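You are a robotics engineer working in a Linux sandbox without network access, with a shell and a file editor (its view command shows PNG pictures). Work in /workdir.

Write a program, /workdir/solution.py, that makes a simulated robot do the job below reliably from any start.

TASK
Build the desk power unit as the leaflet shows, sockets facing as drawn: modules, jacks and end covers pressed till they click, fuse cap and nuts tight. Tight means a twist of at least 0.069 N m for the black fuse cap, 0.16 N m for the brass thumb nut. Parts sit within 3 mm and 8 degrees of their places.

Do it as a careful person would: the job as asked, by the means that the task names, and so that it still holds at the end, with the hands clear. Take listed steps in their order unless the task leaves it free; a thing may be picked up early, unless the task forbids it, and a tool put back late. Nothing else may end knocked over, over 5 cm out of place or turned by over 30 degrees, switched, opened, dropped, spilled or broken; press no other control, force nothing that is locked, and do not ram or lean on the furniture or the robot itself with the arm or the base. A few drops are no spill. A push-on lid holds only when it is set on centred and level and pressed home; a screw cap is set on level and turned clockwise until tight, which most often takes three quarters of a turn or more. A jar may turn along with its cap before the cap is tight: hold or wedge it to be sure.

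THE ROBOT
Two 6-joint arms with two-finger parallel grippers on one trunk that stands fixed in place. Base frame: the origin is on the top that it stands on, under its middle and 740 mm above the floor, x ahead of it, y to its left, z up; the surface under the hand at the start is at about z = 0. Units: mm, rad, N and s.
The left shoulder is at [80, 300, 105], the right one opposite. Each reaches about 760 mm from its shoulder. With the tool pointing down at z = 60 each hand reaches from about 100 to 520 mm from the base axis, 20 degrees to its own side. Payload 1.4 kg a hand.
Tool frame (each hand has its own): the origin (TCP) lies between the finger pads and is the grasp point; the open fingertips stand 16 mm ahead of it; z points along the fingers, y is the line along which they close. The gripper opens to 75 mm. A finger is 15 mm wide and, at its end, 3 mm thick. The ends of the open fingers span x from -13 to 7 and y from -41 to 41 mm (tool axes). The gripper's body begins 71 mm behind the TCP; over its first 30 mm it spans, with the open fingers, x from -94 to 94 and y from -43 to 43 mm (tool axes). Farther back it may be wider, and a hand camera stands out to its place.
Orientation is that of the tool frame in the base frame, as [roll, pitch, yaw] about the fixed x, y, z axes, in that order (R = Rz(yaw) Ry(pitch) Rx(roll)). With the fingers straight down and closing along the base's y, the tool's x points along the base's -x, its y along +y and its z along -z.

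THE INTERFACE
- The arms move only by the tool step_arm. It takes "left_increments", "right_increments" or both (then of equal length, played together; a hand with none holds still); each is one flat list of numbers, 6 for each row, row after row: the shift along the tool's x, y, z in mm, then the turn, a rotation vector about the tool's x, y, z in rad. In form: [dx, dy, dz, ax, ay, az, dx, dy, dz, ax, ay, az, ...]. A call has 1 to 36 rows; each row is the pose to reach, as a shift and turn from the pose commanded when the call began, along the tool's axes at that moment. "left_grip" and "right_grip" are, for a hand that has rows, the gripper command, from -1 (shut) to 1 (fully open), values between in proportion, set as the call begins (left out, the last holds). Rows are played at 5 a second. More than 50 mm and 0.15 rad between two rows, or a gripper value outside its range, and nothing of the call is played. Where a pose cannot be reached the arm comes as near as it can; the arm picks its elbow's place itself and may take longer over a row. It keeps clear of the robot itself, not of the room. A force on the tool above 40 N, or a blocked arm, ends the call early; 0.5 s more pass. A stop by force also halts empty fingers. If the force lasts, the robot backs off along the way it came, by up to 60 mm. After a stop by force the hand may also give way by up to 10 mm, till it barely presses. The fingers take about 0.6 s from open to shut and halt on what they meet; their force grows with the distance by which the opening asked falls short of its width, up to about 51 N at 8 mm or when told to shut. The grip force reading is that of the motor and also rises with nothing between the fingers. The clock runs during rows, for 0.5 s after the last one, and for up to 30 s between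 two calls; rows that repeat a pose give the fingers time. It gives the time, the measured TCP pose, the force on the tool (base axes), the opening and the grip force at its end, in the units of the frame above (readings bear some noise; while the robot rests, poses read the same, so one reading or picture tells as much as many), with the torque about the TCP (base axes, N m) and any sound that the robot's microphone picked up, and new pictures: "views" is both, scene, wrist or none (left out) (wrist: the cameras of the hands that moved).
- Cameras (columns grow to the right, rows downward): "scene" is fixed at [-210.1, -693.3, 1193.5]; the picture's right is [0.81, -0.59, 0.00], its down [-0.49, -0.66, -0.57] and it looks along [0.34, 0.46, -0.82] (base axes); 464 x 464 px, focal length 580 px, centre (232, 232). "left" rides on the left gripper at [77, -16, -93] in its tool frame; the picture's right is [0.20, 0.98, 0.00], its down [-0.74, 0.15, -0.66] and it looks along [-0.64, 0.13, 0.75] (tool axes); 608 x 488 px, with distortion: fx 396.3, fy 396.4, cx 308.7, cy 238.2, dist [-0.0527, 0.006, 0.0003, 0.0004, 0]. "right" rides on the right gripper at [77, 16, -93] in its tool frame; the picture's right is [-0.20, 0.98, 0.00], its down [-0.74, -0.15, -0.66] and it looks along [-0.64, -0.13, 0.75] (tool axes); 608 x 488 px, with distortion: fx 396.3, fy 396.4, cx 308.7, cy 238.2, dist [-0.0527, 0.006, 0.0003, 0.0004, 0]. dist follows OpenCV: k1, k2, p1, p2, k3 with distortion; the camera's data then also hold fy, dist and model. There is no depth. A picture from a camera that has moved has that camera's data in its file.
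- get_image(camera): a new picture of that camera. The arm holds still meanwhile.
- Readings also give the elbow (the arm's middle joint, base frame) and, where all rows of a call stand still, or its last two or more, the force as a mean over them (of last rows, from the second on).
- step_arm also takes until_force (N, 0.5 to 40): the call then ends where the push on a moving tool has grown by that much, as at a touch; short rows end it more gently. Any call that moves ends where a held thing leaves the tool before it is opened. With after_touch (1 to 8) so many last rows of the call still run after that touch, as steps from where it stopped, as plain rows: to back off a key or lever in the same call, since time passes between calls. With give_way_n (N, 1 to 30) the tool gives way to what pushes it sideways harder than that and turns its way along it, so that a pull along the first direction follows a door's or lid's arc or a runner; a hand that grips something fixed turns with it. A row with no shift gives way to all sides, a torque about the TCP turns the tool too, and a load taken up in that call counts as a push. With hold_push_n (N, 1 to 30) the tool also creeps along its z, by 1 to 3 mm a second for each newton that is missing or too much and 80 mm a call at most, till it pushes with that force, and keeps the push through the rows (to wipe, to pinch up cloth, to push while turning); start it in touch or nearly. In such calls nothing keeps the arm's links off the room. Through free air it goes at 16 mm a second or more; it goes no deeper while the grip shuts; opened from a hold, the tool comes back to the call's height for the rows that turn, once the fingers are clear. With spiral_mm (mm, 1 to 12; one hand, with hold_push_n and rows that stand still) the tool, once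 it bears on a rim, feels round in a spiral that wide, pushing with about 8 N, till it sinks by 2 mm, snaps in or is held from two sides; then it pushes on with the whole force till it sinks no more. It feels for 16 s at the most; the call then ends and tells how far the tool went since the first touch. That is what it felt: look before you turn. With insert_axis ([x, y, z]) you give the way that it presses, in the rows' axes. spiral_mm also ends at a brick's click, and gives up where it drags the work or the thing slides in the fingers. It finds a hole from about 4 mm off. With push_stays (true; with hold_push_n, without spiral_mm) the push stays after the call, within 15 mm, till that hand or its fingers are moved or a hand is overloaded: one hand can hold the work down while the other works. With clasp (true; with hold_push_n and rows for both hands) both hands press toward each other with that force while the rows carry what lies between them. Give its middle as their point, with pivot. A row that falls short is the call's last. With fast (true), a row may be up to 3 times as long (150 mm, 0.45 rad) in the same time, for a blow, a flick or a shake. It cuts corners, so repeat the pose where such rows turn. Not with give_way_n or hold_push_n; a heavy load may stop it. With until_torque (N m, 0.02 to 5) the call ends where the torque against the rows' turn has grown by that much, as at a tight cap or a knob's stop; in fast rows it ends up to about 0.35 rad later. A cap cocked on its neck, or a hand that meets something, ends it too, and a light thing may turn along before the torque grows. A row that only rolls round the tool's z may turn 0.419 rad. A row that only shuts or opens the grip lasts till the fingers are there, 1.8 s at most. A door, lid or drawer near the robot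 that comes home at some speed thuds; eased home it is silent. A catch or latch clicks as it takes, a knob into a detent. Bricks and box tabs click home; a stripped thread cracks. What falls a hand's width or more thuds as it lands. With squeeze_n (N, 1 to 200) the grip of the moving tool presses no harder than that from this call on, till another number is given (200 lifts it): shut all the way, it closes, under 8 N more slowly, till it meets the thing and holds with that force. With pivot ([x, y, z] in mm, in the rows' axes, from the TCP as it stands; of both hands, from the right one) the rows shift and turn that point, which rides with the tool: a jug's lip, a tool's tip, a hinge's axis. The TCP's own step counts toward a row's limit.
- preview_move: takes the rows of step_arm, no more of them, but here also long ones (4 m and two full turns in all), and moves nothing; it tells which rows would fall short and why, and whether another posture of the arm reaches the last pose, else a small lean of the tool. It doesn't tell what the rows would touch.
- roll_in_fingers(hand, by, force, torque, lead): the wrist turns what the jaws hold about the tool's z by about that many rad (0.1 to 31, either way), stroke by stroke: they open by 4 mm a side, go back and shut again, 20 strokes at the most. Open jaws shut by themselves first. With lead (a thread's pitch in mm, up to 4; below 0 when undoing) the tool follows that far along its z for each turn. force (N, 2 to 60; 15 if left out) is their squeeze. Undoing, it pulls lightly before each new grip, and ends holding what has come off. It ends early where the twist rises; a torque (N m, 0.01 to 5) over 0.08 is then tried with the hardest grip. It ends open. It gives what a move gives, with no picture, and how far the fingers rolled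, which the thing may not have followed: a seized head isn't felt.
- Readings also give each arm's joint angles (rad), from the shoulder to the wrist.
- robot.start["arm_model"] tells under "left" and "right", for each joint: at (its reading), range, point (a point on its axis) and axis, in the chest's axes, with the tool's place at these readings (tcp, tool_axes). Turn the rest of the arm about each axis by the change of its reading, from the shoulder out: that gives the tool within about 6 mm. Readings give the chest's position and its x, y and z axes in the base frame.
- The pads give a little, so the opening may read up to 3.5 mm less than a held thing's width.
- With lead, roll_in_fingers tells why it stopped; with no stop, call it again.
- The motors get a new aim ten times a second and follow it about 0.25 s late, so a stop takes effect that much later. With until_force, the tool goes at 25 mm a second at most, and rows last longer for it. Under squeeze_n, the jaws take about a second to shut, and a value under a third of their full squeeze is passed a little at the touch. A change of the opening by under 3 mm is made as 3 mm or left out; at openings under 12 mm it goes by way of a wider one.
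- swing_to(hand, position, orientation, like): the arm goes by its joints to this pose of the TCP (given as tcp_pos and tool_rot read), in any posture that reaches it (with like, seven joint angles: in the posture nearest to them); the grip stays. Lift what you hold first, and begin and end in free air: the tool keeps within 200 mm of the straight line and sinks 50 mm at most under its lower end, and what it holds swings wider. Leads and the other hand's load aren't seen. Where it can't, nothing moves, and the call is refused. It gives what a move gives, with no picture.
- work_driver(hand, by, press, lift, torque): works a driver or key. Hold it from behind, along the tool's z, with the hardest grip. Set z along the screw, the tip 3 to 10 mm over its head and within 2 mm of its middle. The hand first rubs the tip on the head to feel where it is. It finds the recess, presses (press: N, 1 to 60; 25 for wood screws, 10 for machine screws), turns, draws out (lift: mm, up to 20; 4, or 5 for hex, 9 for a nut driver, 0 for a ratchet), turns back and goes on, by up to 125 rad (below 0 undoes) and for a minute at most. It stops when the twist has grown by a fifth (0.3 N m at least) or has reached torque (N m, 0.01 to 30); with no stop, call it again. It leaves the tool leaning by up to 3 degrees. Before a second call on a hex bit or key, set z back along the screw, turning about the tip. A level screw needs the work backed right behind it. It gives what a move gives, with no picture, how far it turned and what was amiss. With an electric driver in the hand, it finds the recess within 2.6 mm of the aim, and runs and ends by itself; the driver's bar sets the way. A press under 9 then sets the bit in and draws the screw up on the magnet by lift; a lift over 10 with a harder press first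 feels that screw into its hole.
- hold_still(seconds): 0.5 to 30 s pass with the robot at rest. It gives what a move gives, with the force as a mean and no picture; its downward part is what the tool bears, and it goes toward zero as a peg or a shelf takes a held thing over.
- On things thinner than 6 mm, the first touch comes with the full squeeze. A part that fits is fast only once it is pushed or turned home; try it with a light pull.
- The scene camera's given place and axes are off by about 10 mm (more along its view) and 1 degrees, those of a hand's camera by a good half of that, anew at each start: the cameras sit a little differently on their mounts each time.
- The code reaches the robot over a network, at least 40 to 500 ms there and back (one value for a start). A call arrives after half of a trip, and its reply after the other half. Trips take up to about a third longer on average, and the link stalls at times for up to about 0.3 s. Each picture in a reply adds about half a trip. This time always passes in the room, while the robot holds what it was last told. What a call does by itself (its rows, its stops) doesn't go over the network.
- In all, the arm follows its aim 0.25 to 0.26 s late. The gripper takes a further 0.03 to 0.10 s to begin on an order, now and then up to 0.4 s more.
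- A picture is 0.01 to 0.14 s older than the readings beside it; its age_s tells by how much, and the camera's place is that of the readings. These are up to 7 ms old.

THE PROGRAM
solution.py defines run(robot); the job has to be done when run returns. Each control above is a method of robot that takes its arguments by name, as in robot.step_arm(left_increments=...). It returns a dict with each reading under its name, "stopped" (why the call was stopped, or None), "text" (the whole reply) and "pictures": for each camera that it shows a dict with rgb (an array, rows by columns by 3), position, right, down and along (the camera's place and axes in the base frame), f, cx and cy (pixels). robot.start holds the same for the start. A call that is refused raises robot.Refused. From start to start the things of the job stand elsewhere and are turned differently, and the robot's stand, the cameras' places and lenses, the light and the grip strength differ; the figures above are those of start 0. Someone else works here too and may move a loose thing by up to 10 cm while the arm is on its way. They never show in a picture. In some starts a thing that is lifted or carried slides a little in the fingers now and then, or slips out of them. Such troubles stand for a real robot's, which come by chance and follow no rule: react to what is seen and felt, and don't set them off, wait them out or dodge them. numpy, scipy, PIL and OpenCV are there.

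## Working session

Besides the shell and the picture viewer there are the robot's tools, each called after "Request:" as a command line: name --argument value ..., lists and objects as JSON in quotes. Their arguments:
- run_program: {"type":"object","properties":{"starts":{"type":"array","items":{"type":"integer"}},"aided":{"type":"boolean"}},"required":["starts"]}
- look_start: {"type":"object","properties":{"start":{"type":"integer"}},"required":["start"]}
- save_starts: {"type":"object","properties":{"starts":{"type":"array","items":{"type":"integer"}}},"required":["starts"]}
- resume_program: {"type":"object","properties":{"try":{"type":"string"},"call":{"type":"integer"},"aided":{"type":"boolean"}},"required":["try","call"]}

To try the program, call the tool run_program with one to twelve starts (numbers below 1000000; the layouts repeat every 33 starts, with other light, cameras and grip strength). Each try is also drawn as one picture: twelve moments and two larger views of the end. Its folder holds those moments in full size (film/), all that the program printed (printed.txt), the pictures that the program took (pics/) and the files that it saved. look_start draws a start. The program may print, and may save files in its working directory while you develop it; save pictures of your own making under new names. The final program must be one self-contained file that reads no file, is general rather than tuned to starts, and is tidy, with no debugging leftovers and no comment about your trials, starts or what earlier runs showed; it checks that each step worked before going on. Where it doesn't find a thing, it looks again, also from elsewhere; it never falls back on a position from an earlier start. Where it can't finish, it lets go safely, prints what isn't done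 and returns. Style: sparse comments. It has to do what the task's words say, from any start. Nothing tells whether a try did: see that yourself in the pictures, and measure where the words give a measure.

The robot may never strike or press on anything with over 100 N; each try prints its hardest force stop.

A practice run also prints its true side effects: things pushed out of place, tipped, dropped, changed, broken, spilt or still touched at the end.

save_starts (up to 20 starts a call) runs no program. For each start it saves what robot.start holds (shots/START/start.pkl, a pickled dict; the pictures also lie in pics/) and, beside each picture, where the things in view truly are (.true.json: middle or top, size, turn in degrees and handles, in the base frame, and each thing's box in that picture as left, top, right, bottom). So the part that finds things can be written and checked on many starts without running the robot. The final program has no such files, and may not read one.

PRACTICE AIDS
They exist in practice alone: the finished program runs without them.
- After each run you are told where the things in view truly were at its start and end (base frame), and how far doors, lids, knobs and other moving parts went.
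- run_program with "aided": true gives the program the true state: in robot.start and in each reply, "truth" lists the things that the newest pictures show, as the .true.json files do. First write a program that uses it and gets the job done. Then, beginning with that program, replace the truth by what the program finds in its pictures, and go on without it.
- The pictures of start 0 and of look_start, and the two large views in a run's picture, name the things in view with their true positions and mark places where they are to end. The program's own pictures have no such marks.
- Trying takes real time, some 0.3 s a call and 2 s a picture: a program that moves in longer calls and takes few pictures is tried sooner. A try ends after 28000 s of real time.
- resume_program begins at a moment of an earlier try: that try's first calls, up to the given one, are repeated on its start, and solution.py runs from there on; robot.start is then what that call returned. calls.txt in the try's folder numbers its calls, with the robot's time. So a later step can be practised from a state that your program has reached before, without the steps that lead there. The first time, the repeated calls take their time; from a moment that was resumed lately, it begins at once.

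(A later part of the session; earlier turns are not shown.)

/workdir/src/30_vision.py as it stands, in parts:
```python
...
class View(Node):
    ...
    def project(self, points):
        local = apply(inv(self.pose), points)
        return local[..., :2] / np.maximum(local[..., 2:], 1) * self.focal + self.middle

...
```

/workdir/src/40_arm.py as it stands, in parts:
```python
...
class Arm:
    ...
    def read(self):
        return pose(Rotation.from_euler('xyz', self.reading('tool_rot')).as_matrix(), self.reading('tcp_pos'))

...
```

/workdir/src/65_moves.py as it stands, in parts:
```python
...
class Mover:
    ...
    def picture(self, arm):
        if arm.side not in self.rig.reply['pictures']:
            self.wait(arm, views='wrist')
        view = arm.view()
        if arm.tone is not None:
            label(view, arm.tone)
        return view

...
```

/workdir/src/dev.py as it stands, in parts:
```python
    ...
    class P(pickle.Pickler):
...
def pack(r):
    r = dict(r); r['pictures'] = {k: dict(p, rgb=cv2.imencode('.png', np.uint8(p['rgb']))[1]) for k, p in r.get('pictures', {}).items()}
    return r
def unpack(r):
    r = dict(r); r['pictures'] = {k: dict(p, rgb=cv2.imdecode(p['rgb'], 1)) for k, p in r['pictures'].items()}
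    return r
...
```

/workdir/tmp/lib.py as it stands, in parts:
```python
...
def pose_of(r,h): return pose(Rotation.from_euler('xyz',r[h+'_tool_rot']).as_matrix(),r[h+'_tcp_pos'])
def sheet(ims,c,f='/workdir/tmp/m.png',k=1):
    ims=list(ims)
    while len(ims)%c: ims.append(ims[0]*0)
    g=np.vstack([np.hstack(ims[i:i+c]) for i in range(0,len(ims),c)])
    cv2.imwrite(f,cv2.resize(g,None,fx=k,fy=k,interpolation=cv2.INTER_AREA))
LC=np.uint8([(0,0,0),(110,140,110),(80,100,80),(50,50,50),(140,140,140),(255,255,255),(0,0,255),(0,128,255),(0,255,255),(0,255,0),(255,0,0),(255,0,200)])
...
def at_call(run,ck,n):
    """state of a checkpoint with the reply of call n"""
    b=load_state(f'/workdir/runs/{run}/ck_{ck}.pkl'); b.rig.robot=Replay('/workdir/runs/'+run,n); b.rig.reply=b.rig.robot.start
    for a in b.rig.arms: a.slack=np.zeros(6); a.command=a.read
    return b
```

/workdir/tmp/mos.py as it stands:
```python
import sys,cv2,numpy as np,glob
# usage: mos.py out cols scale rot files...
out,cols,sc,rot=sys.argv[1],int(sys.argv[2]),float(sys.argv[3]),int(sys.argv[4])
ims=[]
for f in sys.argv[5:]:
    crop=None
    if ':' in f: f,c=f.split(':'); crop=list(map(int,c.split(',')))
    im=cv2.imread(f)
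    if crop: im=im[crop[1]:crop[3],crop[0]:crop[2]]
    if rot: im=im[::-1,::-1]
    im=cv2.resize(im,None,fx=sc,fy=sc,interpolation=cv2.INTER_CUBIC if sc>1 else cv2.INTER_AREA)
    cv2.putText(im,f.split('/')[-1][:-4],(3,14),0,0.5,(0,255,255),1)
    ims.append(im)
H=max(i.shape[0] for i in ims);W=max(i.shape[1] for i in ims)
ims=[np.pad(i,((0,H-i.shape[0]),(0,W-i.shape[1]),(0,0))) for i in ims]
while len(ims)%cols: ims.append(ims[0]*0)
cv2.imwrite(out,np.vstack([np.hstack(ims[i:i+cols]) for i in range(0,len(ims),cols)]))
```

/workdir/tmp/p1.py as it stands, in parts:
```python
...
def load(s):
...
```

```bash
cd /workdir && tar czf bak/src_025.tgz src tmp/*.py; cat > tmp/s.sh <<'EOF'
#!/bin/bash
# tmp/s.sh run step [pattern] [lines]
sed -n "/^#### STEP $2 /,/^#### STEP $(($2+1)) /p" /workdir/runs/$1/trace.txt | grep -E "${3:-take|put|sight|HEIGHT|twist|heard|hold_push|trying|inspect|REVISE}" | sed 's/slack.*unit/unit/; s/ M \[.*//; s/insert_axis.*moved/moved/; s/  */ /g' | cut -c1-${5:-130} | head -${4:-50}
EOF
chmod +x tmp/s.sh; tmp/s.sh 025_start104 13 'sight|HEIGHT' ; tmp/s.sh 025_start104 14 'take|put|sight|HEIGHT|twist|heard|trying|inspect|REVISE|load|wait' 75
```

```text
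 388 sight [-2.4 4.4 40.4] tilt [-0.1 -0.8]
 389 sight [-1. 0.3 27.3] tilt [-0.2 0.2]
 390 sight [-0.3 0.3 27.6] tilt [-0.4 0.2]
 395 sight [-0.2 -0.4 21.5] tilt [ 0.4 -0. ]
 398 HEIGHT fuse 0.6 sup 0.84 unit 0.89 [283. -2.5 -90. ]
 take fuse cap at [ 278. -379. 10.] up 1.0 right tilt 0 w 21 cost 1.2 via [[140.0, -60.0]]
 400 inspect fuse cap True [0. 0. 0. 0. 0. 1.01] fuse cap 1.28
 402 wait (5, 0) {'squeeze_n': 30} moved [ 0.1 0.2 -0.3] gap 20.1 28.5 F [-0.5, -1.1, -0.3]
 403 load gap -0.8 sup 0.97 moved [-0.4 -0.57 -0.25 0.11 0.2 0.06]
 put [140. -60. 0.] up 1.0 tipped 0 tilt -0
 404 load gap -0.8 sup 0.98 moved [-0.02 -0.02 0.01 0.1 0.07 0.06]
 take fuse cap at [140. -59. 10.] up 1.0 left tilt 0 w 21 cost 0.1 via []
 409 inspect fuse cap True [ 0.01 0. 0. 0. 0. -0.59] fuse cap 1.28
 412 wait (5, 0) {'squeeze_n': 30} moved [ 0.9 -0.8 0.8] gap 20.1 28.8 F [-1.3, 2.5, 0.5]
 413 load gap -0.8 sup 0.96 moved [-1.37 0.39 -1.02 -0.1 0.12 0.06]
 414 load gap -0.8 sup 0.87 moved [ 0.12 -0. -0.06 0.02 0.35 -0.02]
 414 sight [-0.5 0.7 21.9] tilt [ 0.3 -0.4]
 415 load gap -0.8 sup 0.91 moved [ 0.05 -0.01 -0.01 0.05 0.24 -0.02]
 415 sight [ 0.6 -0.8 8.6] tilt [ 0.1 -0.1]
 420 load gap -0.8 sup 0.95 moved [-0.21 0.02 0.3 -0.04 0.04 0.02]
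 420 sight [-0.3 -0.7 5.1] tilt [0. 0.1]
 421 twist arc 248 tq 0.10 turned -211 False
trying again: the fuse cap is not in its place
 take fuse cap at [284. 143. 63.] up 1.0 left tilt 0 w 21 cost 0.2 via []
 424 inspect fuse cap False [-0.25 0.13 0. 0. 0. 7.58] thumb nut 1.18
 424 REVISE +fuse cap[355. 169. 10.]
 take fuse cap at [355. 169. 10.] up 1.0 left tilt 0 w 21 cost 0.1 via []
 425 inspect fuse cap True [-0.01 -0.02 0. 0. 0. 4.69] fuse cap 1.19
 427 wait (5, 0) {'squeeze_n': 30} moved [-0.1 0.1 -0.3] gap 19.9 28.5 F [0.3, -0.5, 0.9]
 428 load gap -1.0 sup 0.89 moved [ 1.34 0.44 -1.12 0.25 0.6 -0.32]
 429 load gap -1.0 sup 0.79 moved [ 0.34 -0.05 -0.42 0.26 0.21 -0.22]
 429 sight [-1.6 0.1 22.1] tilt [-0. -0.3]
 430 load gap -1.2 sup 0.84 moved [ 0.14 -0. -0.18 0.09 0.14 -0.24]
 430 sight [-1.9 0.1 13.7] tilt [ 1.2 -0. ]
 431 load gap -1.2 sup 0.82 moved [-0.22 0.05 -0.18 0.26 -0.52 -0.24]
 431 sight [-2.1 0.2 13.4] tilt [0.8 0.3]
 432 load gap -1.2 sup 0.80 moved [-0.1 0.05 -0.01 0.34 -0.45 -0.2 ]
 432 sight [-2.3 0.1 13.2] tilt [0.4 0.7]
 437 load gap -1.2 sup 0.76 moved [-0.48 0.06 0.65 0.1 -1.5 -0.19]
 437 sight [-2.5 -0.2 12. ] tilt [-0.1 0.4]
trying again: stopped in row 2 (left hand): the force on the tool passed its limit at 44 N (the readings are from after the stop);
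 441 wait () {'views': 'wrist'} moved [-0. -0. 0.1] gap 19.7 27.8 F [1.4, 0.0, -1.4]
 441 load gap -1.2 sup 0.78 moved [ 0.4 -0.09 -0.96 0.01 -1.23 -0.11]
 442 load gap -1.2 sup 0.80 moved [ 0.15 -0.04 -0.07 0.12 -0.04 -0.17]
 442 sight [ 1.1 1.2 22.1] tilt [-0.5 -0.1]
 443 load gap -1.2 sup 0.83 moved [-0.14 0.11 0.19 0.16 -0.09 -0.23]
 443 sight [ 1.7 -0.4 13. ] tilt [-0.2 0.2]
 444 load gap -1.2 sup 0.84 moved [ 0. 0. -0.01 0.06 -0.02 -0.26]
 444 sight [ 1.4 -0.3 12.9] tilt [-0.1 0.2]
 445 load gap -1.2 sup 0.84 moved [ 0.01 -0. -0.08 0.2 0.01 -0.15]
 445 sight [ 1.1 -0.4 12.9] tilt [0.1 0.4]
trying again: stopped in row 5 (left hand): the force on the tool passed its limit at 44 N (the readings are from after the stop);
 457 REVISE +fuse cap[354. 169. 10.]
 take fuse cap at [354. 169. 10.] up 1.0 left tilt 0 w 21 cost 0.1 via []
 458 inspect fuse cap True [-0.02 0.04 0. 0. 0. 4.25] fuse cap 1.26
 461 wait (5, 0) {'squeeze_n': 30} moved [ 0.8 -0.7 -0.2] gap 20.1 29.8 F [1.0, 0.1, -0.2]
 462 load gap -0.8 sup 0.89 moved [ 1. 0.51 -1.11 -0.17 0.39 -0.13]
 463 load gap -0.8 sup 0.82 moved [ 0.45 -0.13 -0.58 0.03 0.19 0.03]
 463 sight [-0.1 0.9 22.5] tilt [ 0.2 -0.2]
 464 load gap -1.0 sup 0.89 moved [ 0.02 -0.03 -0.11 -0.03 0.08 -0.13]
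 464 sight [ 0.4 -0.1 13.6] tilt [ 0.5 -0.1]
 465 load gap -1.0 sup 0.88 moved [-0.18 0.02 -0.11 0.16 -0.36 -0.11]
 465 sight [ 0.1 0.1 13.4] tilt [0.2 0.1]
 466 load gap -1.0 sup 0.83 moved [-0.39 0.03 -0.52 0.24 -0.36 -0.08]
 466 sight [-0.2 0.2 13.1] tilt [0.1 0.4]
 471 load gap -0.8 sup 0.75 moved [ 0.34 -0. -0.7 0.37 -2.37 -0.1 ]
 471 sight [-1.7 -0.3 13.1] tilt [-1.8 0.1]
trying again: stopped in row 2 (left hand): the force on the tool passed its limit at 47 N (the readings are from after the stop);
 475 wait () {'views': 'wrist'} moved [0. 0. 0.] gap 19.9 30.0 F [-0.6, 0.7, -0.4]
 475 load gap -1.0 sup 0.81 moved [-0.29 0.07 0.27 0.07 -0.29 -0.13]
 476 load gap -1.0 sup 0.80 moved [-0.12 0.02 0.1 0.1 -0.19 -0.14]
 476 sight [ 0.9 2.1 23.3] tilt [-0.9 0. ]
 477 load gap -1.0 sup 0.76 moved [ 0.23 -0.06 -0.31 0.27 -0.14 -0.03]
 477 sight [-0.5 0. 13.5] tilt [0.2 0.1]
 478 load gap -1.0 sup 0.76 moved [ 0.05 0.02 -0.1 0.29 0.22 -0.07]
 478 sight [-1. 0. 13.6] tilt [1. 0.3]
 479 load gap -1.0 sup 0.76 moved [ 0.32 -0.09 -0.46 0.14 -0.2 -0.05]
 479 sight [-1.5 -0.2 13.9] tilt [0.5 0.3]
trying again: stopped in row 3 (left hand): the force on the tool passed its limit at 45 N (the readings are from after the stop);
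 487 wait () {'views': 'wrist'} moved [0. 0. 0.] gap 19.9 29.1 F [0.4, 0.3, -1.2]
```

```bash
cd /workdir && cat > tmp/pic.py <<'EOF'
# tmp/pic.py run cols scale crop n n n ... (wrist pictures of calls, upright)
import sys,pickle,cv2,numpy as np
run,c,k,crop,*ns=sys.argv[1:];ns=[int(n) for n in ns];c=int(c);k=float(k);x0,y0,x1,y1=eval(crop) if crop!='-' else (0,0,608,488);P={}
with open(f'/workdir/runs/{run}/log.pkl','rb') as f:
    try:
        while True:
            e=pickle.load(f)
            if e[0] in ns and e[3]['pictures']: P[e[0]]=cv2.imdecode(list(e[3]['pictures'].values())[-1]['rgb'],1)
    except EOFError: pass
ims=[]
for n in ns:
    if n not in P: print('no picture',n); continue
    im=(255*np.clip(P[n][::-1,::-1,::-1]/230,0,1)**.6).astype(np.uint8)[y0:y1,x0:x1];im=cv2.resize(im,None,fx=k,fy=k,interpolation=cv2.INTER_CUBIC if k>1 else cv2.INTER_AREA);cv2.putText(im,str(n),(4,18),0,.6,(0,255,255),1);ims.append(im)
while len(ims)%c: ims.append(ims[0]*0)
cv2.imwrite('/workdir/tmp/m.png',np.vstack([np.hstack(ims[i:i+c]) for i in range(0,len(ims),c)]))
EOF
python3 tmp/pic.py 025_start104 3 1.8 160,190,380,410 409 414 420 423 425 430; grep -E "^  4(1[5-9]|2[0-3]) (glide|twist)" runs/025_start104/trace.txt | cut -c1-150; for s in 101 116 127 132; do echo $s; tmp/s.sh 025_start$s 14 'sight|HEIGHT' 9 42 | paste - - -; done
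```

```text
  415 glide [283.5 143.2  79. ] miss [0.3 0.2 0.1] [-0.1  0.1 -0.1] F [0.2, 0.3, 1.2]
  416 glide [283.  143.4  76.9] miss [-0.2  0.7 -0.6] [-0.1  0.2  0. ] F [1.6, 0.3, 0.6]
  417 glide [282.9 143.4  76.9] miss [-0.3  0.7 -0.6] [-0.1  0.2  0. ] F [0.8, 0.0, 1.5]
  418 glide [283.8 142.6  77.2] miss [ 0.7 -0.1 -0.3] [-0.1 -0.3 -0.1] F [2.5, -1.0, 0.1]
  419 glide [283.3 142.5  77.2] miss [ 0.2 -0.2 -0.3] [-0.1 -0.3 -0.1] F [1.7, 0.0, -0.2]
  420 glide [284.1 142.1  74.9] miss [ 0.9 -0.6  1.8] [-0.  -0.1 -0. ] F [-1.6, 1.1, 4.0]
  421 twist arc 248 tq 0.10 turned -211 False M [0.01 0.01 0.05] F [ 1.8 -2.   5.3] lag [ 3.4  1.4 -2.1 -0.5  0.9 -0.4]
  423 glide [288.5 145.2  98.9] miss [ 1.1 -0.8 -0.7] [ 0.2 -0.   0. ] F [0.8, -0.3, -0.9]
101
 409 sight [-2.8 -0.4 21.1] tilt [-0.3 -0.	 410 sight [ 0.3 -0.4 9.6] tilt [-0.3 0.2]	 415 sight [0.3 0.2 3.7] tilt [-0.2 0.4]
 418 HEIGHT fuse cap 1.6 sup 0.93 unit 0.8	 419 HEIGHT fuse cap 2.3 sup 0.93 unit 0.8	 424 HEIGHT fuse cap 1.4 sup 0.93 unit 0.8
 429 HEIGHT fuse cap 0.4 sup 0.92 unit 0.8	 435 HEIGHT fuse cap 0.3 sup 0.93 unit 0.8	
116
 466 sight [-0.1 -0.9 23.3] tilt [-0. -0.]	 467 sight [-0.9 0.2 8.9] tilt [-0.1 -0.1]	 472 sight [-0.4 0.9 5.5] tilt [-0.1 -0.1]
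 474 sight [-0.1 0.3 3.5] tilt [0.1 0.4]	 477 HEIGHT fuse cap 2.2 sup 0.9 unit 0.85	 478 HEIGHT fuse cap 2.5 sup 0.91 unit 0.9
 483 HEIGHT fuse cap 1.3 sup 0.92 unit 0.9	 488 HEIGHT fuse cap 0.5 sup 0.91 unit 0.9	 494 HEIGHT fuse cap 0.3 sup 0.92 unit 0.9
127
 429 sight [-0.8 0.3 23.9] tilt [ 0.1 -0.8	 430 sight [-1.2 -0.6 8.1] tilt [-0.5 -0.6	 431 sight [ 0.3 -1.4 11.2] tilt [-0.4 0.2
 432 sight [0.1 0.1 9.9] tilt [-0.1 -0.1]	 435 sight [-0.1 -0.3 3.6] tilt [ 0. -0.]	 438 HEIGHT fuse cap 3.1 sup 0.91 unit 0.8
 439 HEIGHT fuse cap 2.2 sup 0.89 unit 0.8	 444 HEIGHT fuse cap 1.3 sup 0.89 unit 0.8	 449 HEIGHT fuse cap 0.2 sup 0.91 unit 0.8
132
 406 sight [ 0.7 -1.6 20.8] tilt [-0.1 -0.	 407 sight [ 1. -0. 9.7] tilt [0.1 0. ]	 412 sight [-1.1 0.2 5.2] tilt [-0.9 0.2]
 415 HEIGHT fuse cap 1.7 sup 0.92 unit 0.8	 416 HEIGHT fuse cap 2.3 sup 0.92 unit 0.9	 421 HEIGHT fuse cap 1.2 sup 0.92 unit 0.9
 426 HEIGHT fuse cap 0.2 sup 0.93 unit 0.9	 432 HEIGHT fuse cap -0.1 sup 0.94 unit 0.	
```

View /workdir/tmp/m.png

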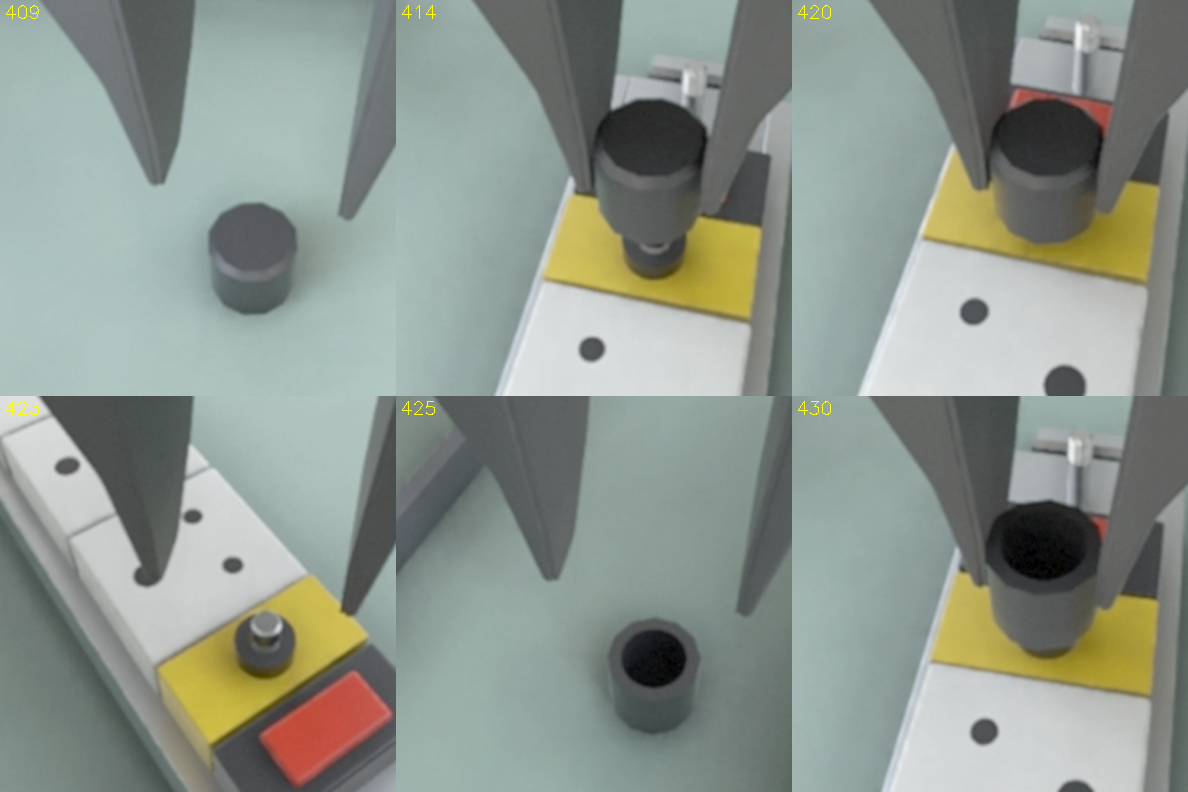

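```bash
cd /workdir && for s in 101 116 127 132; do for k in 16 17; do tmp/s.sh 025_start$s $k 'sight|HEIGHT' 40 | awk '/HEIGHT/{printf "H%s ", $5; if(++n>1)exit} /sight/{printf "%s %s %s ",$3,$4,$5}'; echo; done; done; tmp/s.sh 025_start108 10 'take|put|inspect|REVISE|trying|load' 26; tmp/s.sh 025_start108 0 'take|put|sight|REVISE|trying|load' 30; cat src/70_route.py
```

```text
[-0.3 0.2 23.6] [-0.1 -0.7 11.8] [-0.2 -0.3 4.7] H5.2 H4.2 
[-0. 0.2 24.7] [ 1.2 0.2 [-0.4 0.3 5.5] H4.1 H4.9 
[ 1.6 1.1 [ 0. 0.3 [ 0.4 -0.1 H6.4 H5.0 
[ 1.2 1.3 [-0. -0.7 10.8] [-0.4 0.1 5.6] H4.3 H5.1 
[-0.3 0.6 25.2] [ 0.6 0.7 [ 0.7 -0.4 H6.5 H4.9 
[ 0.3 -0.5 [-0.1 -0.2 10.1] [-0.5 0.3 6.2] H5.9 H5.6 
[-0.1 -0.5 24.1] [ 0.5 0.9 [ 0.2 -0.4 H5.9 H5.3 
[ 0.1 -1.2 [-0.5 -0.1 11.4] [-0.3 0.5 5.8] H4.9 H4.9 
 take green jack at [ 69. -61. 7.] up 0.0 left tilt 5 w 17 cost 3.7 via [[107.0, 548.0], [120.0, 540.0]]
 276 inspect green jack True [ 0. -0.01 -0. -0.03 0. 0. ] green jack 1.11
 279 load gap -0.7 sup 0.89 moved [0.49 0.61 0.51 0.21 0.9 0.12]
 put [107. 548. 7.] up 0.0 tipped 0 tilt 4
 280 load gap -0.7 sup 0.89 moved [-0.02 0. -0.06 0.06 0.13 -0.08]
 take green jack at [119. 540. 7.] up 0.0 left tilt -45 w 17 cost 1.8 via [[120.0, 540.0]]
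 284 inspect green jack False [ 0. -0. 0.01 -0. 0. 0. ] orange jack 1.26
 285 REVISE +green jack[119. 538. 7.]
 take green jack at [119. 538. 7.] up 0.0 left tilt -45 w 17 cost 1.8 via [[120.0, 540.0]]
 286 inspect green jack False [ 0. -0. 0. -0.01 -0. 0. ] orange jack 1.26
 287 REVISE +green jack[120. 541. 7.]
 take green jack at [120. 541. 7.] up 0.0 left tilt -45 w 17 cost 1.8 via [[120.0, 540.0]]
 288 inspect green jack False [ 0. 0.01 -0.02 0.04 0. -0. ] orange jack 1.26
 289 REVISE +green jack[119. 541. 7.]
 take green jack at [119. 541. 7.] up 0.0 left tilt -45 w 17 cost 1.8 via [[120.0, 540.0]]
 290 inspect green jack False [ 0. 0. -0.01 0. 0. -0. ] orange jack 1.26
 291 REVISE +green jack[119. 537. 7.]
 take green jack at [119. 537. 7.] up 0.0 left tilt -45 w 17 cost 1.8 via [[120.0, 540.0]]
 292 inspect green jack False [ 0. 0.02 -0. 0.02 0. -0. ] orange jack 1.26
 293 REVISE +green jack[118. 539. 7.]
 take green jack at [118. 539. 7.] up 0.0 left tilt -45 w 17 cost 1.8 via [[120.0, 540.0]]
 294 inspect green jack False [ 0. 0. 0. 0.01 0. -0. ] orange jack 1.26
 295 REVISE +green jack[119. 539. 7.]
 take green jack at [119. 539. 7.] up 0.0 left tilt -45 w 17 cost 1.8 via [[120.0, 540.0]]
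 296 inspect green jack False [ 0. -0.02 0.01 -0.03 0. 0. ] orange jack 1.26
 297 REVISE +green jack[120. 538. 7.]
 take switch module at [395. 267. 11.] up 0.1 left tilt -38 w 45 cost 2.4 via [[380.0, 0.0]]
 31 load gap -0.2 sup 0.95 moved [ 0.12 0.52 -1.43 0.28 0.35 0.2 ]
 put [180. 640. 0.] up 1.0 tipped 8 tilt 40
 32 load gap -0.2 sup 0.94 moved [-0.06 -0.05 0.05 0.01 -0.15 0.04]
 take switch module at [180. 640. 21.] up 1.0 left tilt 15 w 45 cost 0.9 via []
 39 load gap -0.2 sup 0.86 moved [-0.86 0.76 -0.1 -0.26 0.45 0.21]
 40 load gap -0.2 sup 0.82 moved [-0.08 0.07 0.11 -0.09 0.18 -0.01]
 40 sight [ 1. 0.7 37.2] tilt [0.1 0.3]
 41 load gap -0.2 sup 0.77 moved [ 1.89 -0.54 -0.29 1.07 4.69 0.73]
 41 sight [-2.6 -0.3 26.5] tilt [4.8 1.5]
 42 load gap -0.2 sup 0.76 moved [ 1.41 -0.26 -0.84 0.31 1.7 0.25]
 42 sight [-2.3 -0.6 25.2] tilt [1.8 0.2]
 43 load gap -0.2 sup 0.72 moved [-1.2 -0.05 0.69 0.47 -1.45 0.54]
 43 sight [ 1.6 -0.7 23.9] tilt [-1.3 0.5]
 48 load gap -0.2 sup 0.78 moved [ 0.61 -0.49 -0.37 0.97 0.68 0.78]
 48 sight [-1. -0.6 22. ] tilt [0.6 0.9]
 50 load gap -0.2 sup 0.72 moved [ 1.87 -0.62 -1.31 0.72 1.7 0.98]
 50 sight [-2.6 -0.8 26. ] tilt [1.9 1. ]
 51 load gap -0.2 sup 0.67 moved [ 2.45 -0.54 -1.93 0.77 1.65 0.74]
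 51 sight [-3.4 -0.9 27.4] tilt [1.8 0.7]
 52 load gap -0.2 sup 0.63 moved [ 2.88 -0.65 -2.54 0.92 1.33 1.13]
 52 sight [-4.3 -1.1 29. ] tilt [1.6 0.9]
 57 load gap -0.2 sup 0.60 moved [-3.06 -0.52 -0.38 2.66 -7.68 0.39]
 57 sight [-2.5 -1.2 25.9] tilt [-5.8 2.1]
 59 load gap -0.2 sup 0.68 moved [-1.73 0.01 0.64 1.01 -3.94 0.03]
 59 sight [-1.9 -1.3 25.7] tilt [-2.4 0.8]
 60 load gap -0.2 sup 0.73 moved [-1.23 0.02 0.26 0.81 -2.84 0.04]
 60 sight [-1.8 -1.2 25.3] tilt [-1.6 1.4]
trying again: the switch module hangs askew
 63 load gap -0.2 sup 0.70 moved [-3.71 0.46 0.33 0.79 -8.07 -1.9 ]
# ---------------------------------------------------------------- choosing grasps

NEVER, TIPPING, NOTCH = 99., 0.25, 7.5 * DEG
NUDGES = grid((0, -4, 4, -9, 9, -15, 15, -22, 22), (0, -NOTCH / 3, NOTCH / 3), (0, -0.17, 0.17)).reshape(-1, 3)
SOLE = SPHERES[np.unique(np.argmax(Rotation.random(600, 0).apply(UP) @ SPHERES[:, :3].T + SPHERES[:, 3], 1))]


class Grasps:
    """All ways to hold a kind of part: tool poses in its frame with the fingertips just far enough over it."""

    def __init__(self, kind):
        shape, rows = kind.shape, []
        wide = shape.points[np.abs(shape.points[:, 1]) > shape.high[1] - 0.01, 2]
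        low, high = np.r_[shape.low[:2], max(wide.min(), kind.grip)], np.r_[shape.high[:2], wide.max()]
        for axis, sign, angle in itertools.product(kind.axes, BOTH, np.arange(48) * NOTCH):
            y = sign * np.eye(3)[axis]
            z = rot(y * angle) @ (np.eye(3)[0] if axis == 2 else -UP)
            centre = np.where(y, shape.centre, (low + high) / 2)
            entry = np.min((high - low) / 2 / (np.abs(z) + 1e-6))
            bite = np.clip(0.75 * entry, min(8.5, entry + 2), 13)
            at = pose(np.c_[np.cross(y, z), y, z], centre + (bite - entry - TIP) * z)
            rows += [(spin @ at, (shape.high - shape.low)[axis], max(min(2 * entry - 1, 22) - bite, 0) * (not kind.round))
                     for spin in (spins(12)[:6] if kind.round else [np.eye(4)])]
        self.poses, self.widths, self.deeper = (np.array(column) for column in zip(*rows))
        numbers = np.arange(len(rows)).reshape(2 * len(kind.axes), 48, -1)
        self.notches = np.array([0] if kind is FUSE else [0, -1, 1])
        self.akin = np.array([np.roll(numbers, notch, 1).ravel() for notch in self.notches]).T


def headroom(tools, widths):
    """How far the hand is above the top."""
    heights = tools[:, 2, :3] @ SOLE[:, :3].T + np.outer(tools[:, 2, 1] * widths / 2, SOLE[:, 4]) - SOLE[:, 3]
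    return heights.min(1) + tools[:, 2, 3]


def strain(arm, tools, widths, world=None, ignore=()):
    """How unwelcome each tool pose is, counted in set-downs; without a world only reach and the top count."""
    costs, widths = np.full(len(tools), NEVER, np.float32), np.broadcast_to(widths, len(tools))
    q, margin = arm.solve(tools)
    good = np.flatnonzero((margin > 0.02) & (np.abs(tools[:, 2, 1]) < 0.17) & (tools[:, 2, 0] < 0.66))
    margin = np.minimum(margin[good], arm.solve(shift(z=12) @ tools[good])[1] + 0.02)
    above = headroom(tools[good], widths[good])
    costs[good] = np.where((margin > 0.02) & (above > 0.8), np.interp(margin, (0.02, 0.08, 0.2), (1.5, 0.25, 0))
                           + np.interp(above, (0.8, 2, 4), (1.5, 0.15, 0)) + 0.3 * (1 - tools[good, 2, 2] ** 2), NEVER)
    good = np.flatnonzero(costs < NEVER)
    if world and len(good):
        room = world.room(arm, q[good], widths[good], ignore, parked=True)
        costs[good] += np.interp(room, (0, 0.5, 2.5, 5, ROOMY), (NEVER, 4, 0.6, 0.2, 0))
    return costs


class Route:
    """The cheapest chains of grasps and set-downs that bring a part to one of its goals."""

    def __init__(self, world, arms, body, goals, lean):
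        self.world, self.arms, self.body, self.goals, self.lean = world, arms, body, goals, lean
        self.grasps, kind = Grasps(body.kind), body.kind
        self.final = np.array([np.min([self.closing(arm, goal @ self.grasps.poses, self.grasps.widths) for goal in goals], 0)
                               for arm in arms])
        places, fees = [], []
        for (spot, room), rest in itertools.product(self.spots(), kind.rests):
            upright = abs(rest[2, 2]) > 0.9
            for yaw in spins(12)[:max(12 // len(kind.twins), 1) if upright else 12]:
                places.append(shift(*spot) @ yaw @ rest)
                fees.append(1 + 6 / room + 1.5 * (kind is FUSE)
                            + (rest[2, 2] < 0.9) * (2 if kind.round else 0.2 + 0.3 * (abs(rest[2, 0]) < 0.9)))
        self.places, self.fees, self.checked = np.array(places), np.float32(fees), np.zeros(len(places), bool)
        self.costs = np.array([self.at(place @ self.grasps.poses) for place in places])

    def spots(self):
        """Free spots of the top, well spread over the arms' reach, each with the room round the part."""
        world, found = self.world, []
        others = [b for b in world.bodies if b is not self.body] + [world.stand]
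        room = np.minimum(world.distance(SPOTS + 3 * UP, others, 300), at_cells(world.inside, SPOTS)) - self.body.shape.radius
        reach = np.array([norm((SPOTS - base)[:, :2]) for base in BASES.values()])
        for count, off in [(8, reach.max(0) - 380)] + [(6, np.abs(r - 310) - 70) for r in reach]:
            worth = np.where((room > 10) & (at_cells(world.top, SPOTS) > 0) & (SPOTS[:, 0] > 110),
                             np.minimum(room, 70) - 0.5 * np.maximum(off, 0), -1e3)
            for _ in range(count):
                best = np.argmax(worth)
                found += [(SPOTS[best], room[best])] * int(worth[best] > -1e3)
                worth[norm(SPOTS - SPOTS[best]) < 65] = -1e3
        return found or [(np.zeros(3), 1e-3)]

    def closing(self, arm, tools, widths):
        lean = np.arccos(np.clip(-tools[:, 2, 2], -1, 1))
        costs = strain(arm, np.where((lean < 2.2 * self.lean)[:, None, None], tools, np.eye(4)), widths, self.world, [self.body])
        return costs + (lean / self.lean) ** 2

    def at(self, tools, world=None):
        """The strain of each arm with each grasp, given the tool poses that these come to."""
        costs = np.full((len(self.arms), len(tools)), NEVER, np.float32)
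        level = (np.abs(tools[:, 2, 1]) < 0.17) & (tools[:, 2, 2] < -0.4)
        costs[:, level] = [strain(arm, tools[level], self.grasps.widths[level], world, [self.body]) for arm in self.arms]
        return costs

    def solve(self, choose):
        """Calls `choose` with the cost to go from each place and from each grasp, till its whole chain is checked.

        A part may be set down tipped by one notch; it then rights itself.
        """
        akin, tipping = self.grasps.akin, TIPPING * np.abs(self.grasps.notches)
        while True:
            held = self.final
            for _ in range(4):
                onward = (self.costs + held).min((1, 2)) + self.fees + np.float32(0.25) * ~self.checked
                held = np.float32(np.minimum(self.final, ((self.costs + onward[:, None, None]).min(0)[:, akin] + tipping).min(2)))
            cost, choice, place, grasp = choose(onward, held)
            chain = []
            while len(chain) < 5:
                if place is not None:
                    chain.append(place)
                    grasp = np.unravel_index(np.argmin(self.costs[place] + held), held.shape)
                if self.final[grasp] <= held[grasp] + 1e-4:
                    break
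                place = np.argmin((self.costs[:, grasp[0], akin[grasp[1]]] + tipping).min(1) + onward)
            if cost >= NEVER:
                raise Failed(f'no hand can bring the {self.body.kind.name} to its place')
            if self.checked[chain].all():
                return cost, choice, chain
            for place in chain:
                if not self.checked[place]:
                    self.costs[place] = self.at(self.places[place] @ self.grasps.poses, self.world)
                    self.checked[place] = True

    def nudged(self, slide, tilt, skew):
        """The tool poses of all grasps, slid along the part, tilted and skewed, and the strain of each."""
        body, shape = self.body, self.body.shape
        tools = body.pose @ self.grasps.poses @ about((0, 0, TIP), turn(y=tilt))
        tools[:, :3, 3] += slide * np.cross(tools[:, :3, 1], UP)
        tips = (inv(body.pose) @ tools @ (-1, 0, TIP - 3, 1))[:, :3]
        off = (outside(np.abs(tips - shape.centre) - (shape.high - shape.centre)) > -3) | bool(slide and body.kind.round)
        tools = about(body.centre, turn(z=skew)) @ tools
        fee = 0.15 * abs(slide) + 6 * abs(tilt) + (2 if body.kind.round else 15) * abs(skew)
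        return tools, self.at(tools, self.world) + NEVER * off + fee

    def first_grasp(self, used):
        """The arm, the grasp and the width with which to take the part from where it lies; rather none used before."""
        def choose(_, held):
            grasp = np.unravel_index(np.argmin(here + held), held.shape)
            return (here + held)[grasp], grasp, None, grasp

        tools, ways = (np.array(column) for column in zip(*(self.nudged(*nudge) for nudge in NUDGES)))
        here = ways.min(0)
        for arm, grasp in used:
            here[self.arms.index(arm)] += np.exp(-(((self.grasps.poses - grasp)[:, :3, :3] * 2.5) ** 2).sum((1, 2)))
        self.cost, (a, g), self.chain = self.solve(choose)
        arm, width, grasp = self.arms[a], self.grasps.widths[g], inv(self.body.pose) @ tools[np.argmin(ways[:, a, g]), g]
        grasps = np.array([grasp @ shift(z=z) for z in np.arange(0, self.grasps.deeper[g] + 0.1)])
        costs = sum(strain(arm, place @ grasps, width, self.world, [self.body])
                    for place in [self.body.pose, *self.places[self.chain[:1]]])
        if not self.chain:
            costs += np.min([self.closing(arm, goal @ grasps, width) for goal in self.goals], 0)
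        return arm, grasps[np.argmin(costs - 0.06 * np.arange(len(grasps)))], width

    def tipped(self, hold, notch):
        """All places, with the part tipped about the line along which the fingers close."""
        shape = self.body.shape
        poses = self.places @ about(shape.centre, turn(*hold[1, :3] * notch * NOTCH))
        poses[:, 2, 3] = -(poses[:, 2, :3] @ shape.points.T).min(1)
        return poses

    def next_place(self, arm, width):
        """As this arm now holds the part: the number of its goal, or else where to set it down and how it will lie."""
        def choose(onward, _):
            for _ in range(300):
                best = np.unravel_index(np.argmin(there + onward), there.shape)
                if sure[best]:
                    break
                there[best] += strain(arm, tools[best][None], width, self.world, [self.body])[0] - bare[best]
                sure[best] = True
            best = np.unravel_index(np.argmin(there + onward + NEVER * ~sure), there.shape)
            return (there + onward)[best], best, best[1], None

        direct = self.closing(arm, self.goals @ inv(arm.hold), width)
        if direct.min() > 1.2:
            poses = np.array([self.tipped(arm.hold, notch) for notch in self.grasps.notches])
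            tools = poses @ inv(arm.hold)
            bare = np.array([strain(arm, row, width) for row in tools])
            there, sure = bare + TIPPING * np.abs(self.grasps.notches)[:, None], np.zeros(bare.shape, bool)
            try:
                cost, best, _ = self.solve(choose)
                if cost < direct.min() - 0.3:
                    return None, (poses[best], self.places[best[1]])
            except Failed:
                if direct.min() >= NEVER:
                    raise
        return np.argmin(direct), None
```

```bash
cd /workdir && python3 tmp/pic.py 025_start108 2 0.9 - 284 41 && cp tmp/m.png tmp/m1.png && cd runs/025_start108 && python3 ../../tmp/mos.py /workdir/tmp/m2.png 2 0.9 0 v040.jpg v052.jpg && python3 -c "
import cv2,numpy as np
a,b=cv2.imread('/workdir/tmp/m1.png'),cv2.imread('/workdir/tmp/m2.png');w=min(a.shape[1],b.shape[1]);cv2.imwrite('/workdir/tmp/m.png',np.vstack([a[:,:w],b[:,:w]]))"; cat /workdir/src/35_colour.py; grep -E "^  (4[0-9]|5[0-2]) (glide|look)" trace.txt | cut -c1-120
```

```text
# ---------------------------------------------------------------- colours

HIDDEN, BARE, SHADE, DARK, DULL, LIGHT = range(6)
HUES = dict(red=15, orange=39, yellow=80, green=180, blue=250, purple=320)
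CHROMA = np.array([[-0.5, 1, -0.5], [1, 0, -1]], np.float32)


def misfits():
    """How badly each paint goes with each label of a pixel."""
    names = ['hidden', 'top', 'shade', 'dark', 'dull', 'light', *HUES]
    cost = np.array([[float(name not in (paint, 'hidden')) for name in names] for paint in PAINTS])
    for paints, row in (('finger black', (0, 0.35, 0.7)), ('hole', (0, 0.6, 0.9)), ('white', (0.8, 0.25, 0)),
                        ('grey', (0.3, 0, 0.3)), ('metal', (0.2, 0, 0)), ('slate', (0, 0, 0.5))):
        cost[[PAINTS.index(paint) for paint in paints.split()], DARK:LIGHT + 1] = row
    for paints, row in ('orange wood', (0, 0.4)), ('yellow brass', (0.4, 0)):
        cost[[PAINTS.index(paint) for paint in paints.split()], LIGHT + 2:LIGHT + 4] = row
    cost[[PAINTS.index(paint) for paint in 'top black hole slate grey metal'.split()], SHADE] = 0
    return cost


MISFIT = misfits()


def chroma(rgb):
    return cv2.transform(cv2.log(cv2.GaussianBlur(np.float32(rgb), (0, 0), 0.9) + 8), CHROMA)


def spread_from(values, mask, width):
    """A smooth field through the values under the mask."""
    small = cv2.resize(np.float32(np.dstack([values * mask, mask])), None, fx=1 / 8, fy=1 / 8,
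                       interpolation=cv2.INTER_AREA)
    small = cv2.GaussianBlur(small, (0, 0), width / 8) + 0.01 * small.mean((0, 1))
    return cv2.resize(small[..., 0] / (small[..., 1] + 1e-9), mask.shape[::-1])


def top_tone(views):
    """The top's own greenness and warmth in one camera."""
    samples = np.vstack([chroma(view.rgb)[:300:6, ::6].reshape(-1, 2) for view in views])
    tone = np.array([np.quantile(samples[:, 0], 0.85), np.median(samples[:, 1])])
    for _ in range(5):
        tone = np.median(samples[np.abs(samples[:, 0] - tone[0]) < 0.03], 0)
    return np.float32(tone)


def label(view, tone):
    """Sorts the pixels of a view by colour. Shadows keep the top's tone, and glare changes it only gradually."""
    green, warm = cv2.split(chroma(view.rgb) - tone)
    hidden = view.cover([(shape, view.pose @ at) for shape, at in view.hand], 4)
    hidden[:2] = hidden[-2:] = hidden[:, :2] = hidden[:, -2:] = True
    plain = (np.abs(warm) < 0.2) & (green < 0.12) & ~hidden
    bare = plain & (green > -0.04)
    value = np.float32(view.rgb[..., 1])
    level = spread_from(value, bare, 30)
    for _ in range(2):
        bare = plain & (green > np.minimum(spread_from(green, bare, 20), 0) * (value > 0.8 * level) - 0.04)
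    rgb = np.float32(view.rgb) * np.exp(np.linalg.pinv(CHROMA) @ np.float32((0.09, -0.08) - tone))
    hue, saturation, peak = cv2.split(cv2.cvtColor(rgb, cv2.COLOR_RGB2HSV))
    labels = np.where(saturation * peak > 0.25 * peak + 5, LIGHT + 1 + np.digitize(hue, list(HUES.values())) % len(HUES),
                      DARK + (value > 0.55 * level) * 1 + (value > 1.1 * level))
    labels = np.where(cv2.medianBlur(np.uint8(bare), 3), BARE + (value < 0.75 * level) + (value < 0.47 * level), labels)
    labels[hidden] = HIDDEN
    view.labels = np.uint8(labels)


class Blob:
    """A patch of one view that is not the bare top."""
    AROUND = spins(16)[:, :2, 0]

    def __init__(self, view, pixels, rim):
        self.view, self.middle = view, pixels.mean(0)
        self.alone = np.isin(rim, (BARE, SHADE)).mean()
        self.shares = np.bincount(view.label_at(pixels), minlength=MISFIT.shape[1]) / len(pixels)
        self.extent = (pixels @ self.AROUND.T).max(0)
        self.pixels = pixels[::len(pixels) // 60 + 1]
        ray = view.rays(self.middle)
        self.steep, self.range = -ray[2], norm(view.on_level(self.middle, 12) - view.eye)
        self.size = np.sqrt(len(pixels) * (ray @ view.pose[:3, 2]) ** 3) * self.range / view.focal[0]
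        self.height = np.clip(self.size / 3.2, 7, 20)
        self.merit = self.alone ** 3 * np.sqrt(max(self.steep, 0)) / self.range

    @property
    def spot(self):
        return self.view.on_level(self.middle, self.height)

    def guesses(self, kind):
        """Poses in which a thing of this kind has about the blob's outline, each with its misfit in mm."""
        if self.shares @ MISFIT[np.unique(kind.shape.paints)].min(0) > 0.55:
            return []
        found, yaws = [], spins(48)
        for number, rest in enumerate(kind.rests):
            twins = len(kind.twins) if abs(rest[2, 2]) > 0.9 else 1
            spot = self.view.on_level(self.middle, apply(rest, kind.shape.centre)[2])
            poses = shift(*spot[:2]) @ yaws[:len(yaws) // twins] @ rest
            points = kind.shape.points @ poses[:, :3, :3].transpose(0, 2, 1) + poses[:, None, :3, 3]
            miss = self.extent - (self.view.project(points) @ self.AROUND.T).max(1)
            slope = self.AROUND @ (self.view.project(spot + np.eye(3)[:2]) - self.view.project(spot)).T
            step = miss @ np.linalg.pinv(slope).T
            misfit = np.sqrt(((miss - step @ slope.T) ** 2).mean(1)) * self.range / self.view.focal[0]
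            for k in np.flatnonzero((misfit <= np.roll(misfit, 1)) & (misfit <= np.roll(misfit, -1))):
                found.append((misfit[k], Body(kind, shift(*step[k]) @ poses[k])))
        return found


def blobs(view, labels, by_colour=False):
    masks = [labels > SHADE]
    if by_colour:
        masks += [labels == DARK, (labels > SHADE) & (labels <= LIGHT)] + [labels == LIGHT + 1 + k for k in range(len(HUES))]
    found = []
    for mask in masks:
        _, numbers, boxes, _ = cv2.connectedComponentsWithStats(cv2.morphologyEx(np.uint8(mask), cv2.MORPH_OPEN, disc(1)))
        for number, (x, y, w, h, area) in enumerate(boxes[1:], 1):
            if area > 60:
                x0, y0 = max(x - 5, 0), max(y - 5, 0)
                window = np.s_[y0:y + h + 5, x0:x + w + 5]
                own = np.uint8(numbers[window] == number)
                rim = labels[window][cv2.dilate(own, disc(5)) > cv2.dilate(own, disc(3))]
                blob = Blob(view, np.argwhere(own)[:, ::-1] + (x0, y0), np.r_[rim, HIDDEN])
                if 10 < blob.size < 100 and blob.steep > 0.4 and blob.range < 750 and blob.alone > 0.25 and all(
                        np.abs(blob.extent - other.extent).max() > 2.5 for other in found):
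                    found.append(blob)
    return found


  40 look l slack [-1.3  0.1  0.1  0.1 -0.2 -0.1] unit 0.84 [183.3  97.7 -90.1]
  41 glide [183.8 265.1  69.1] miss [ 0.9 -0.7  0.4] [-0.   0.2  0.1] F [-0.5, -0.1, 1.1]
  41 look l slack [-1.6  0.3 -0.4  0.2 -0.1 -0.1] unit 0.81 [183.5  97.7 -90.1]
  42 glide [183.2 265.5  68. ] miss [-0.2  0.3 -0.2] [ 0.1 -0.2  0.2] F [2.6, -1.2, 0.3]
  42 look l slack [-1.6  0.2  0.3  0.2 -0.1 -0.1] unit 0.80 [183.4  97.7 -90.2]
  43 glide [183.2 264.7  67. ] miss [-0.3  0.3 -0.1] [0.1 0.  0.3] F [-0.4, -1.0, -0.9]
  43 look l slack [-1.9 -0.   0.3  0.1 -0.1  0.1] unit 0.83 [183.4  97.8 -90.1]
  44 glide [182.7 265.2  65.8] miss [-0.6 -0.  -0.6] [-0.5  0.3 -0.5] F [0.4, 0.8, -0.2]
  45 glide [183.4 264.4  66.1] miss [ 0.  -0.8 -0.3] [-0.2  0.3 -0.1] F [-0.2, 1.5, -1.6]
  46 glide [183.3 264.9  65.9] miss [-0.  -0.3 -0.6] [-0.  -0.2 -0.2] F [1.9, -0.1, 1.0]
  47 glide [183.5 265.4  66.5] miss [0.2 0.2 0. ] [-0.1 -0.2 -0.1] F [-0.2, -0.7, -1.1]
  48 glide [183.8 265.3  63.6] miss [0.5 0.1 3.6] [-0.1 -0.2  0. ] F [2.2, -4.2, 15.9]
  48 look l slack [-1.7 -0.4 -0.7  0.1 -0.   0. ] unit 0.78 [183.4  97.7 -90.1]
  49 glide [184.2 264.8  73.6] miss [ 0.6 -0.   0. ] [0.2 0.  0. ] F [1.1, 0.7, -1.4]
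  50 glide [183.4 264.7  67.9] miss [-0.2 -0.2  0.3] [ 0.2 -0.1  0.1] F [2.6, -1.3, 1.3]
  50 look l slack [-1.5  0.1  0.2  0.3 -0.  -0.1] unit 0.81 [183.3  97.7 -90.1]
  51 glide [184.4 264.7  66.3] miss [0.3 1.2 0.3] [ 0.1 -0.1  0.1] F [-0.1, -0.5, -0.4]
  51 look l slack [-2.  -0.1  0.1  0.2  0.  -0. ] unit 0.80 [183.4  97.7 -90.1]
  52 glide [185.4 262.6  65.2] miss [0.6 0.7 1.2] [ 0.3 -0.2 -0. ] F [1.2, -2.5, 3.2]
  52 look l slack [-1.6 -0.4 -0.   0.2 -0.1  0.1] unit 0.85 [183.4  97.7 -90.1]
```

View /workdir/tmp/m.png

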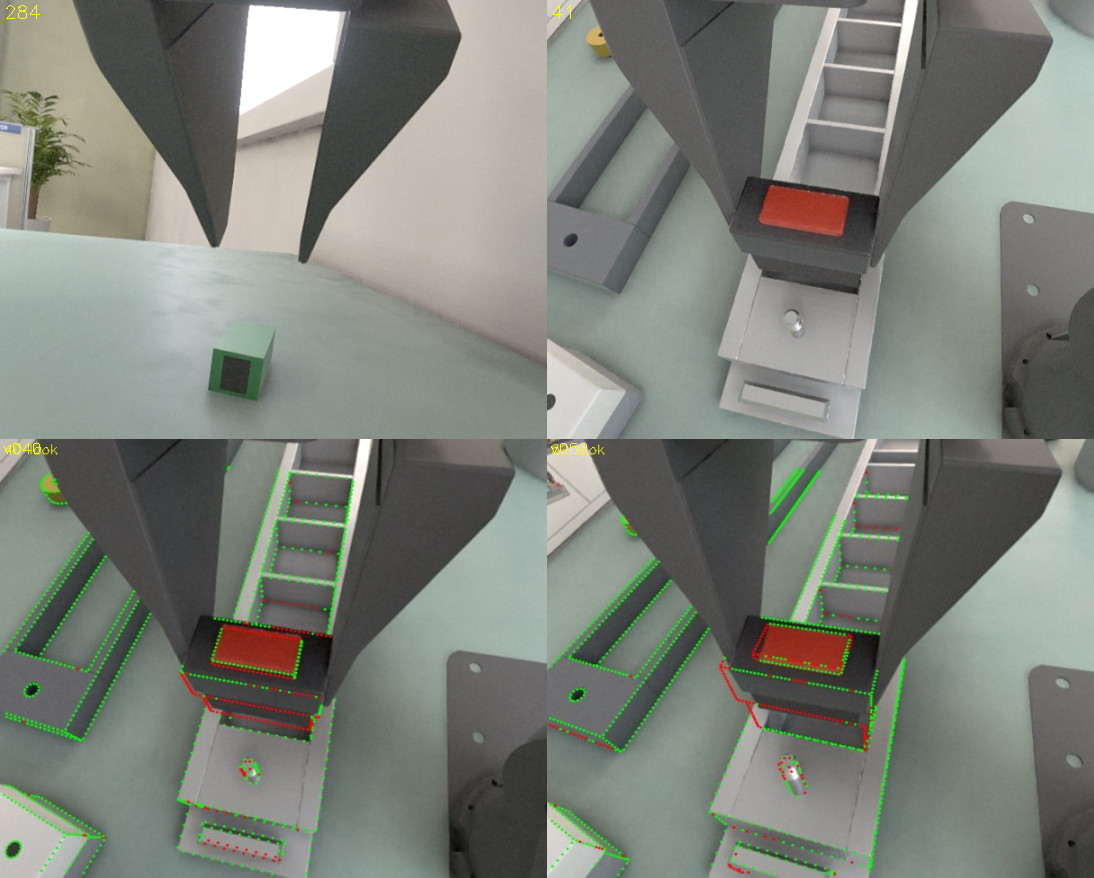

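```bash
cd /workdir && cat > tmp/f2.py <<'EOF'
import os; os.environ['QUIET']='1'
exec(open('tmp/lib.py').read())
run='025_start108'; cks=sorted(int(f.split('_')[-1][:-4]) for f in glob.glob(f'runs/{run}/ck_*'))
b=at_call(run,cks[-1],284);a=b.rig.arms[0];v=b.picture(a)
px=v.project(np.array([119,539,7.])).astype(int);w=np.s_[px[1]-60:px[1]+60,px[0]-70:px[0]+70]
ims=[cv2.resize(x[w][::-1,::-1],(420,360),interpolation=0) for x in(np.uint8(v.rgb[...,::-1]),LC[v.labels])]
for n,c in (39,(330,240)),(41,(320,240)),(cks[1],(320,180)),(29,(320,100)):
    r=unpack(b.rig.robot.L[n][3])['pictures']
    if r: im=r['left']['rgb'][c[1]-70:c[1]+70,c[0]-82:c[0]+82][::-1,::-1,::-1];ims.append(cv2.resize(np.uint8(255*(im/255)**.6),(420,360),interpolation=cv2.INTER_CUBIC))
sheet(ims,3)
EOF
python3 tmp/f2.py
```

```text
(no output)
```

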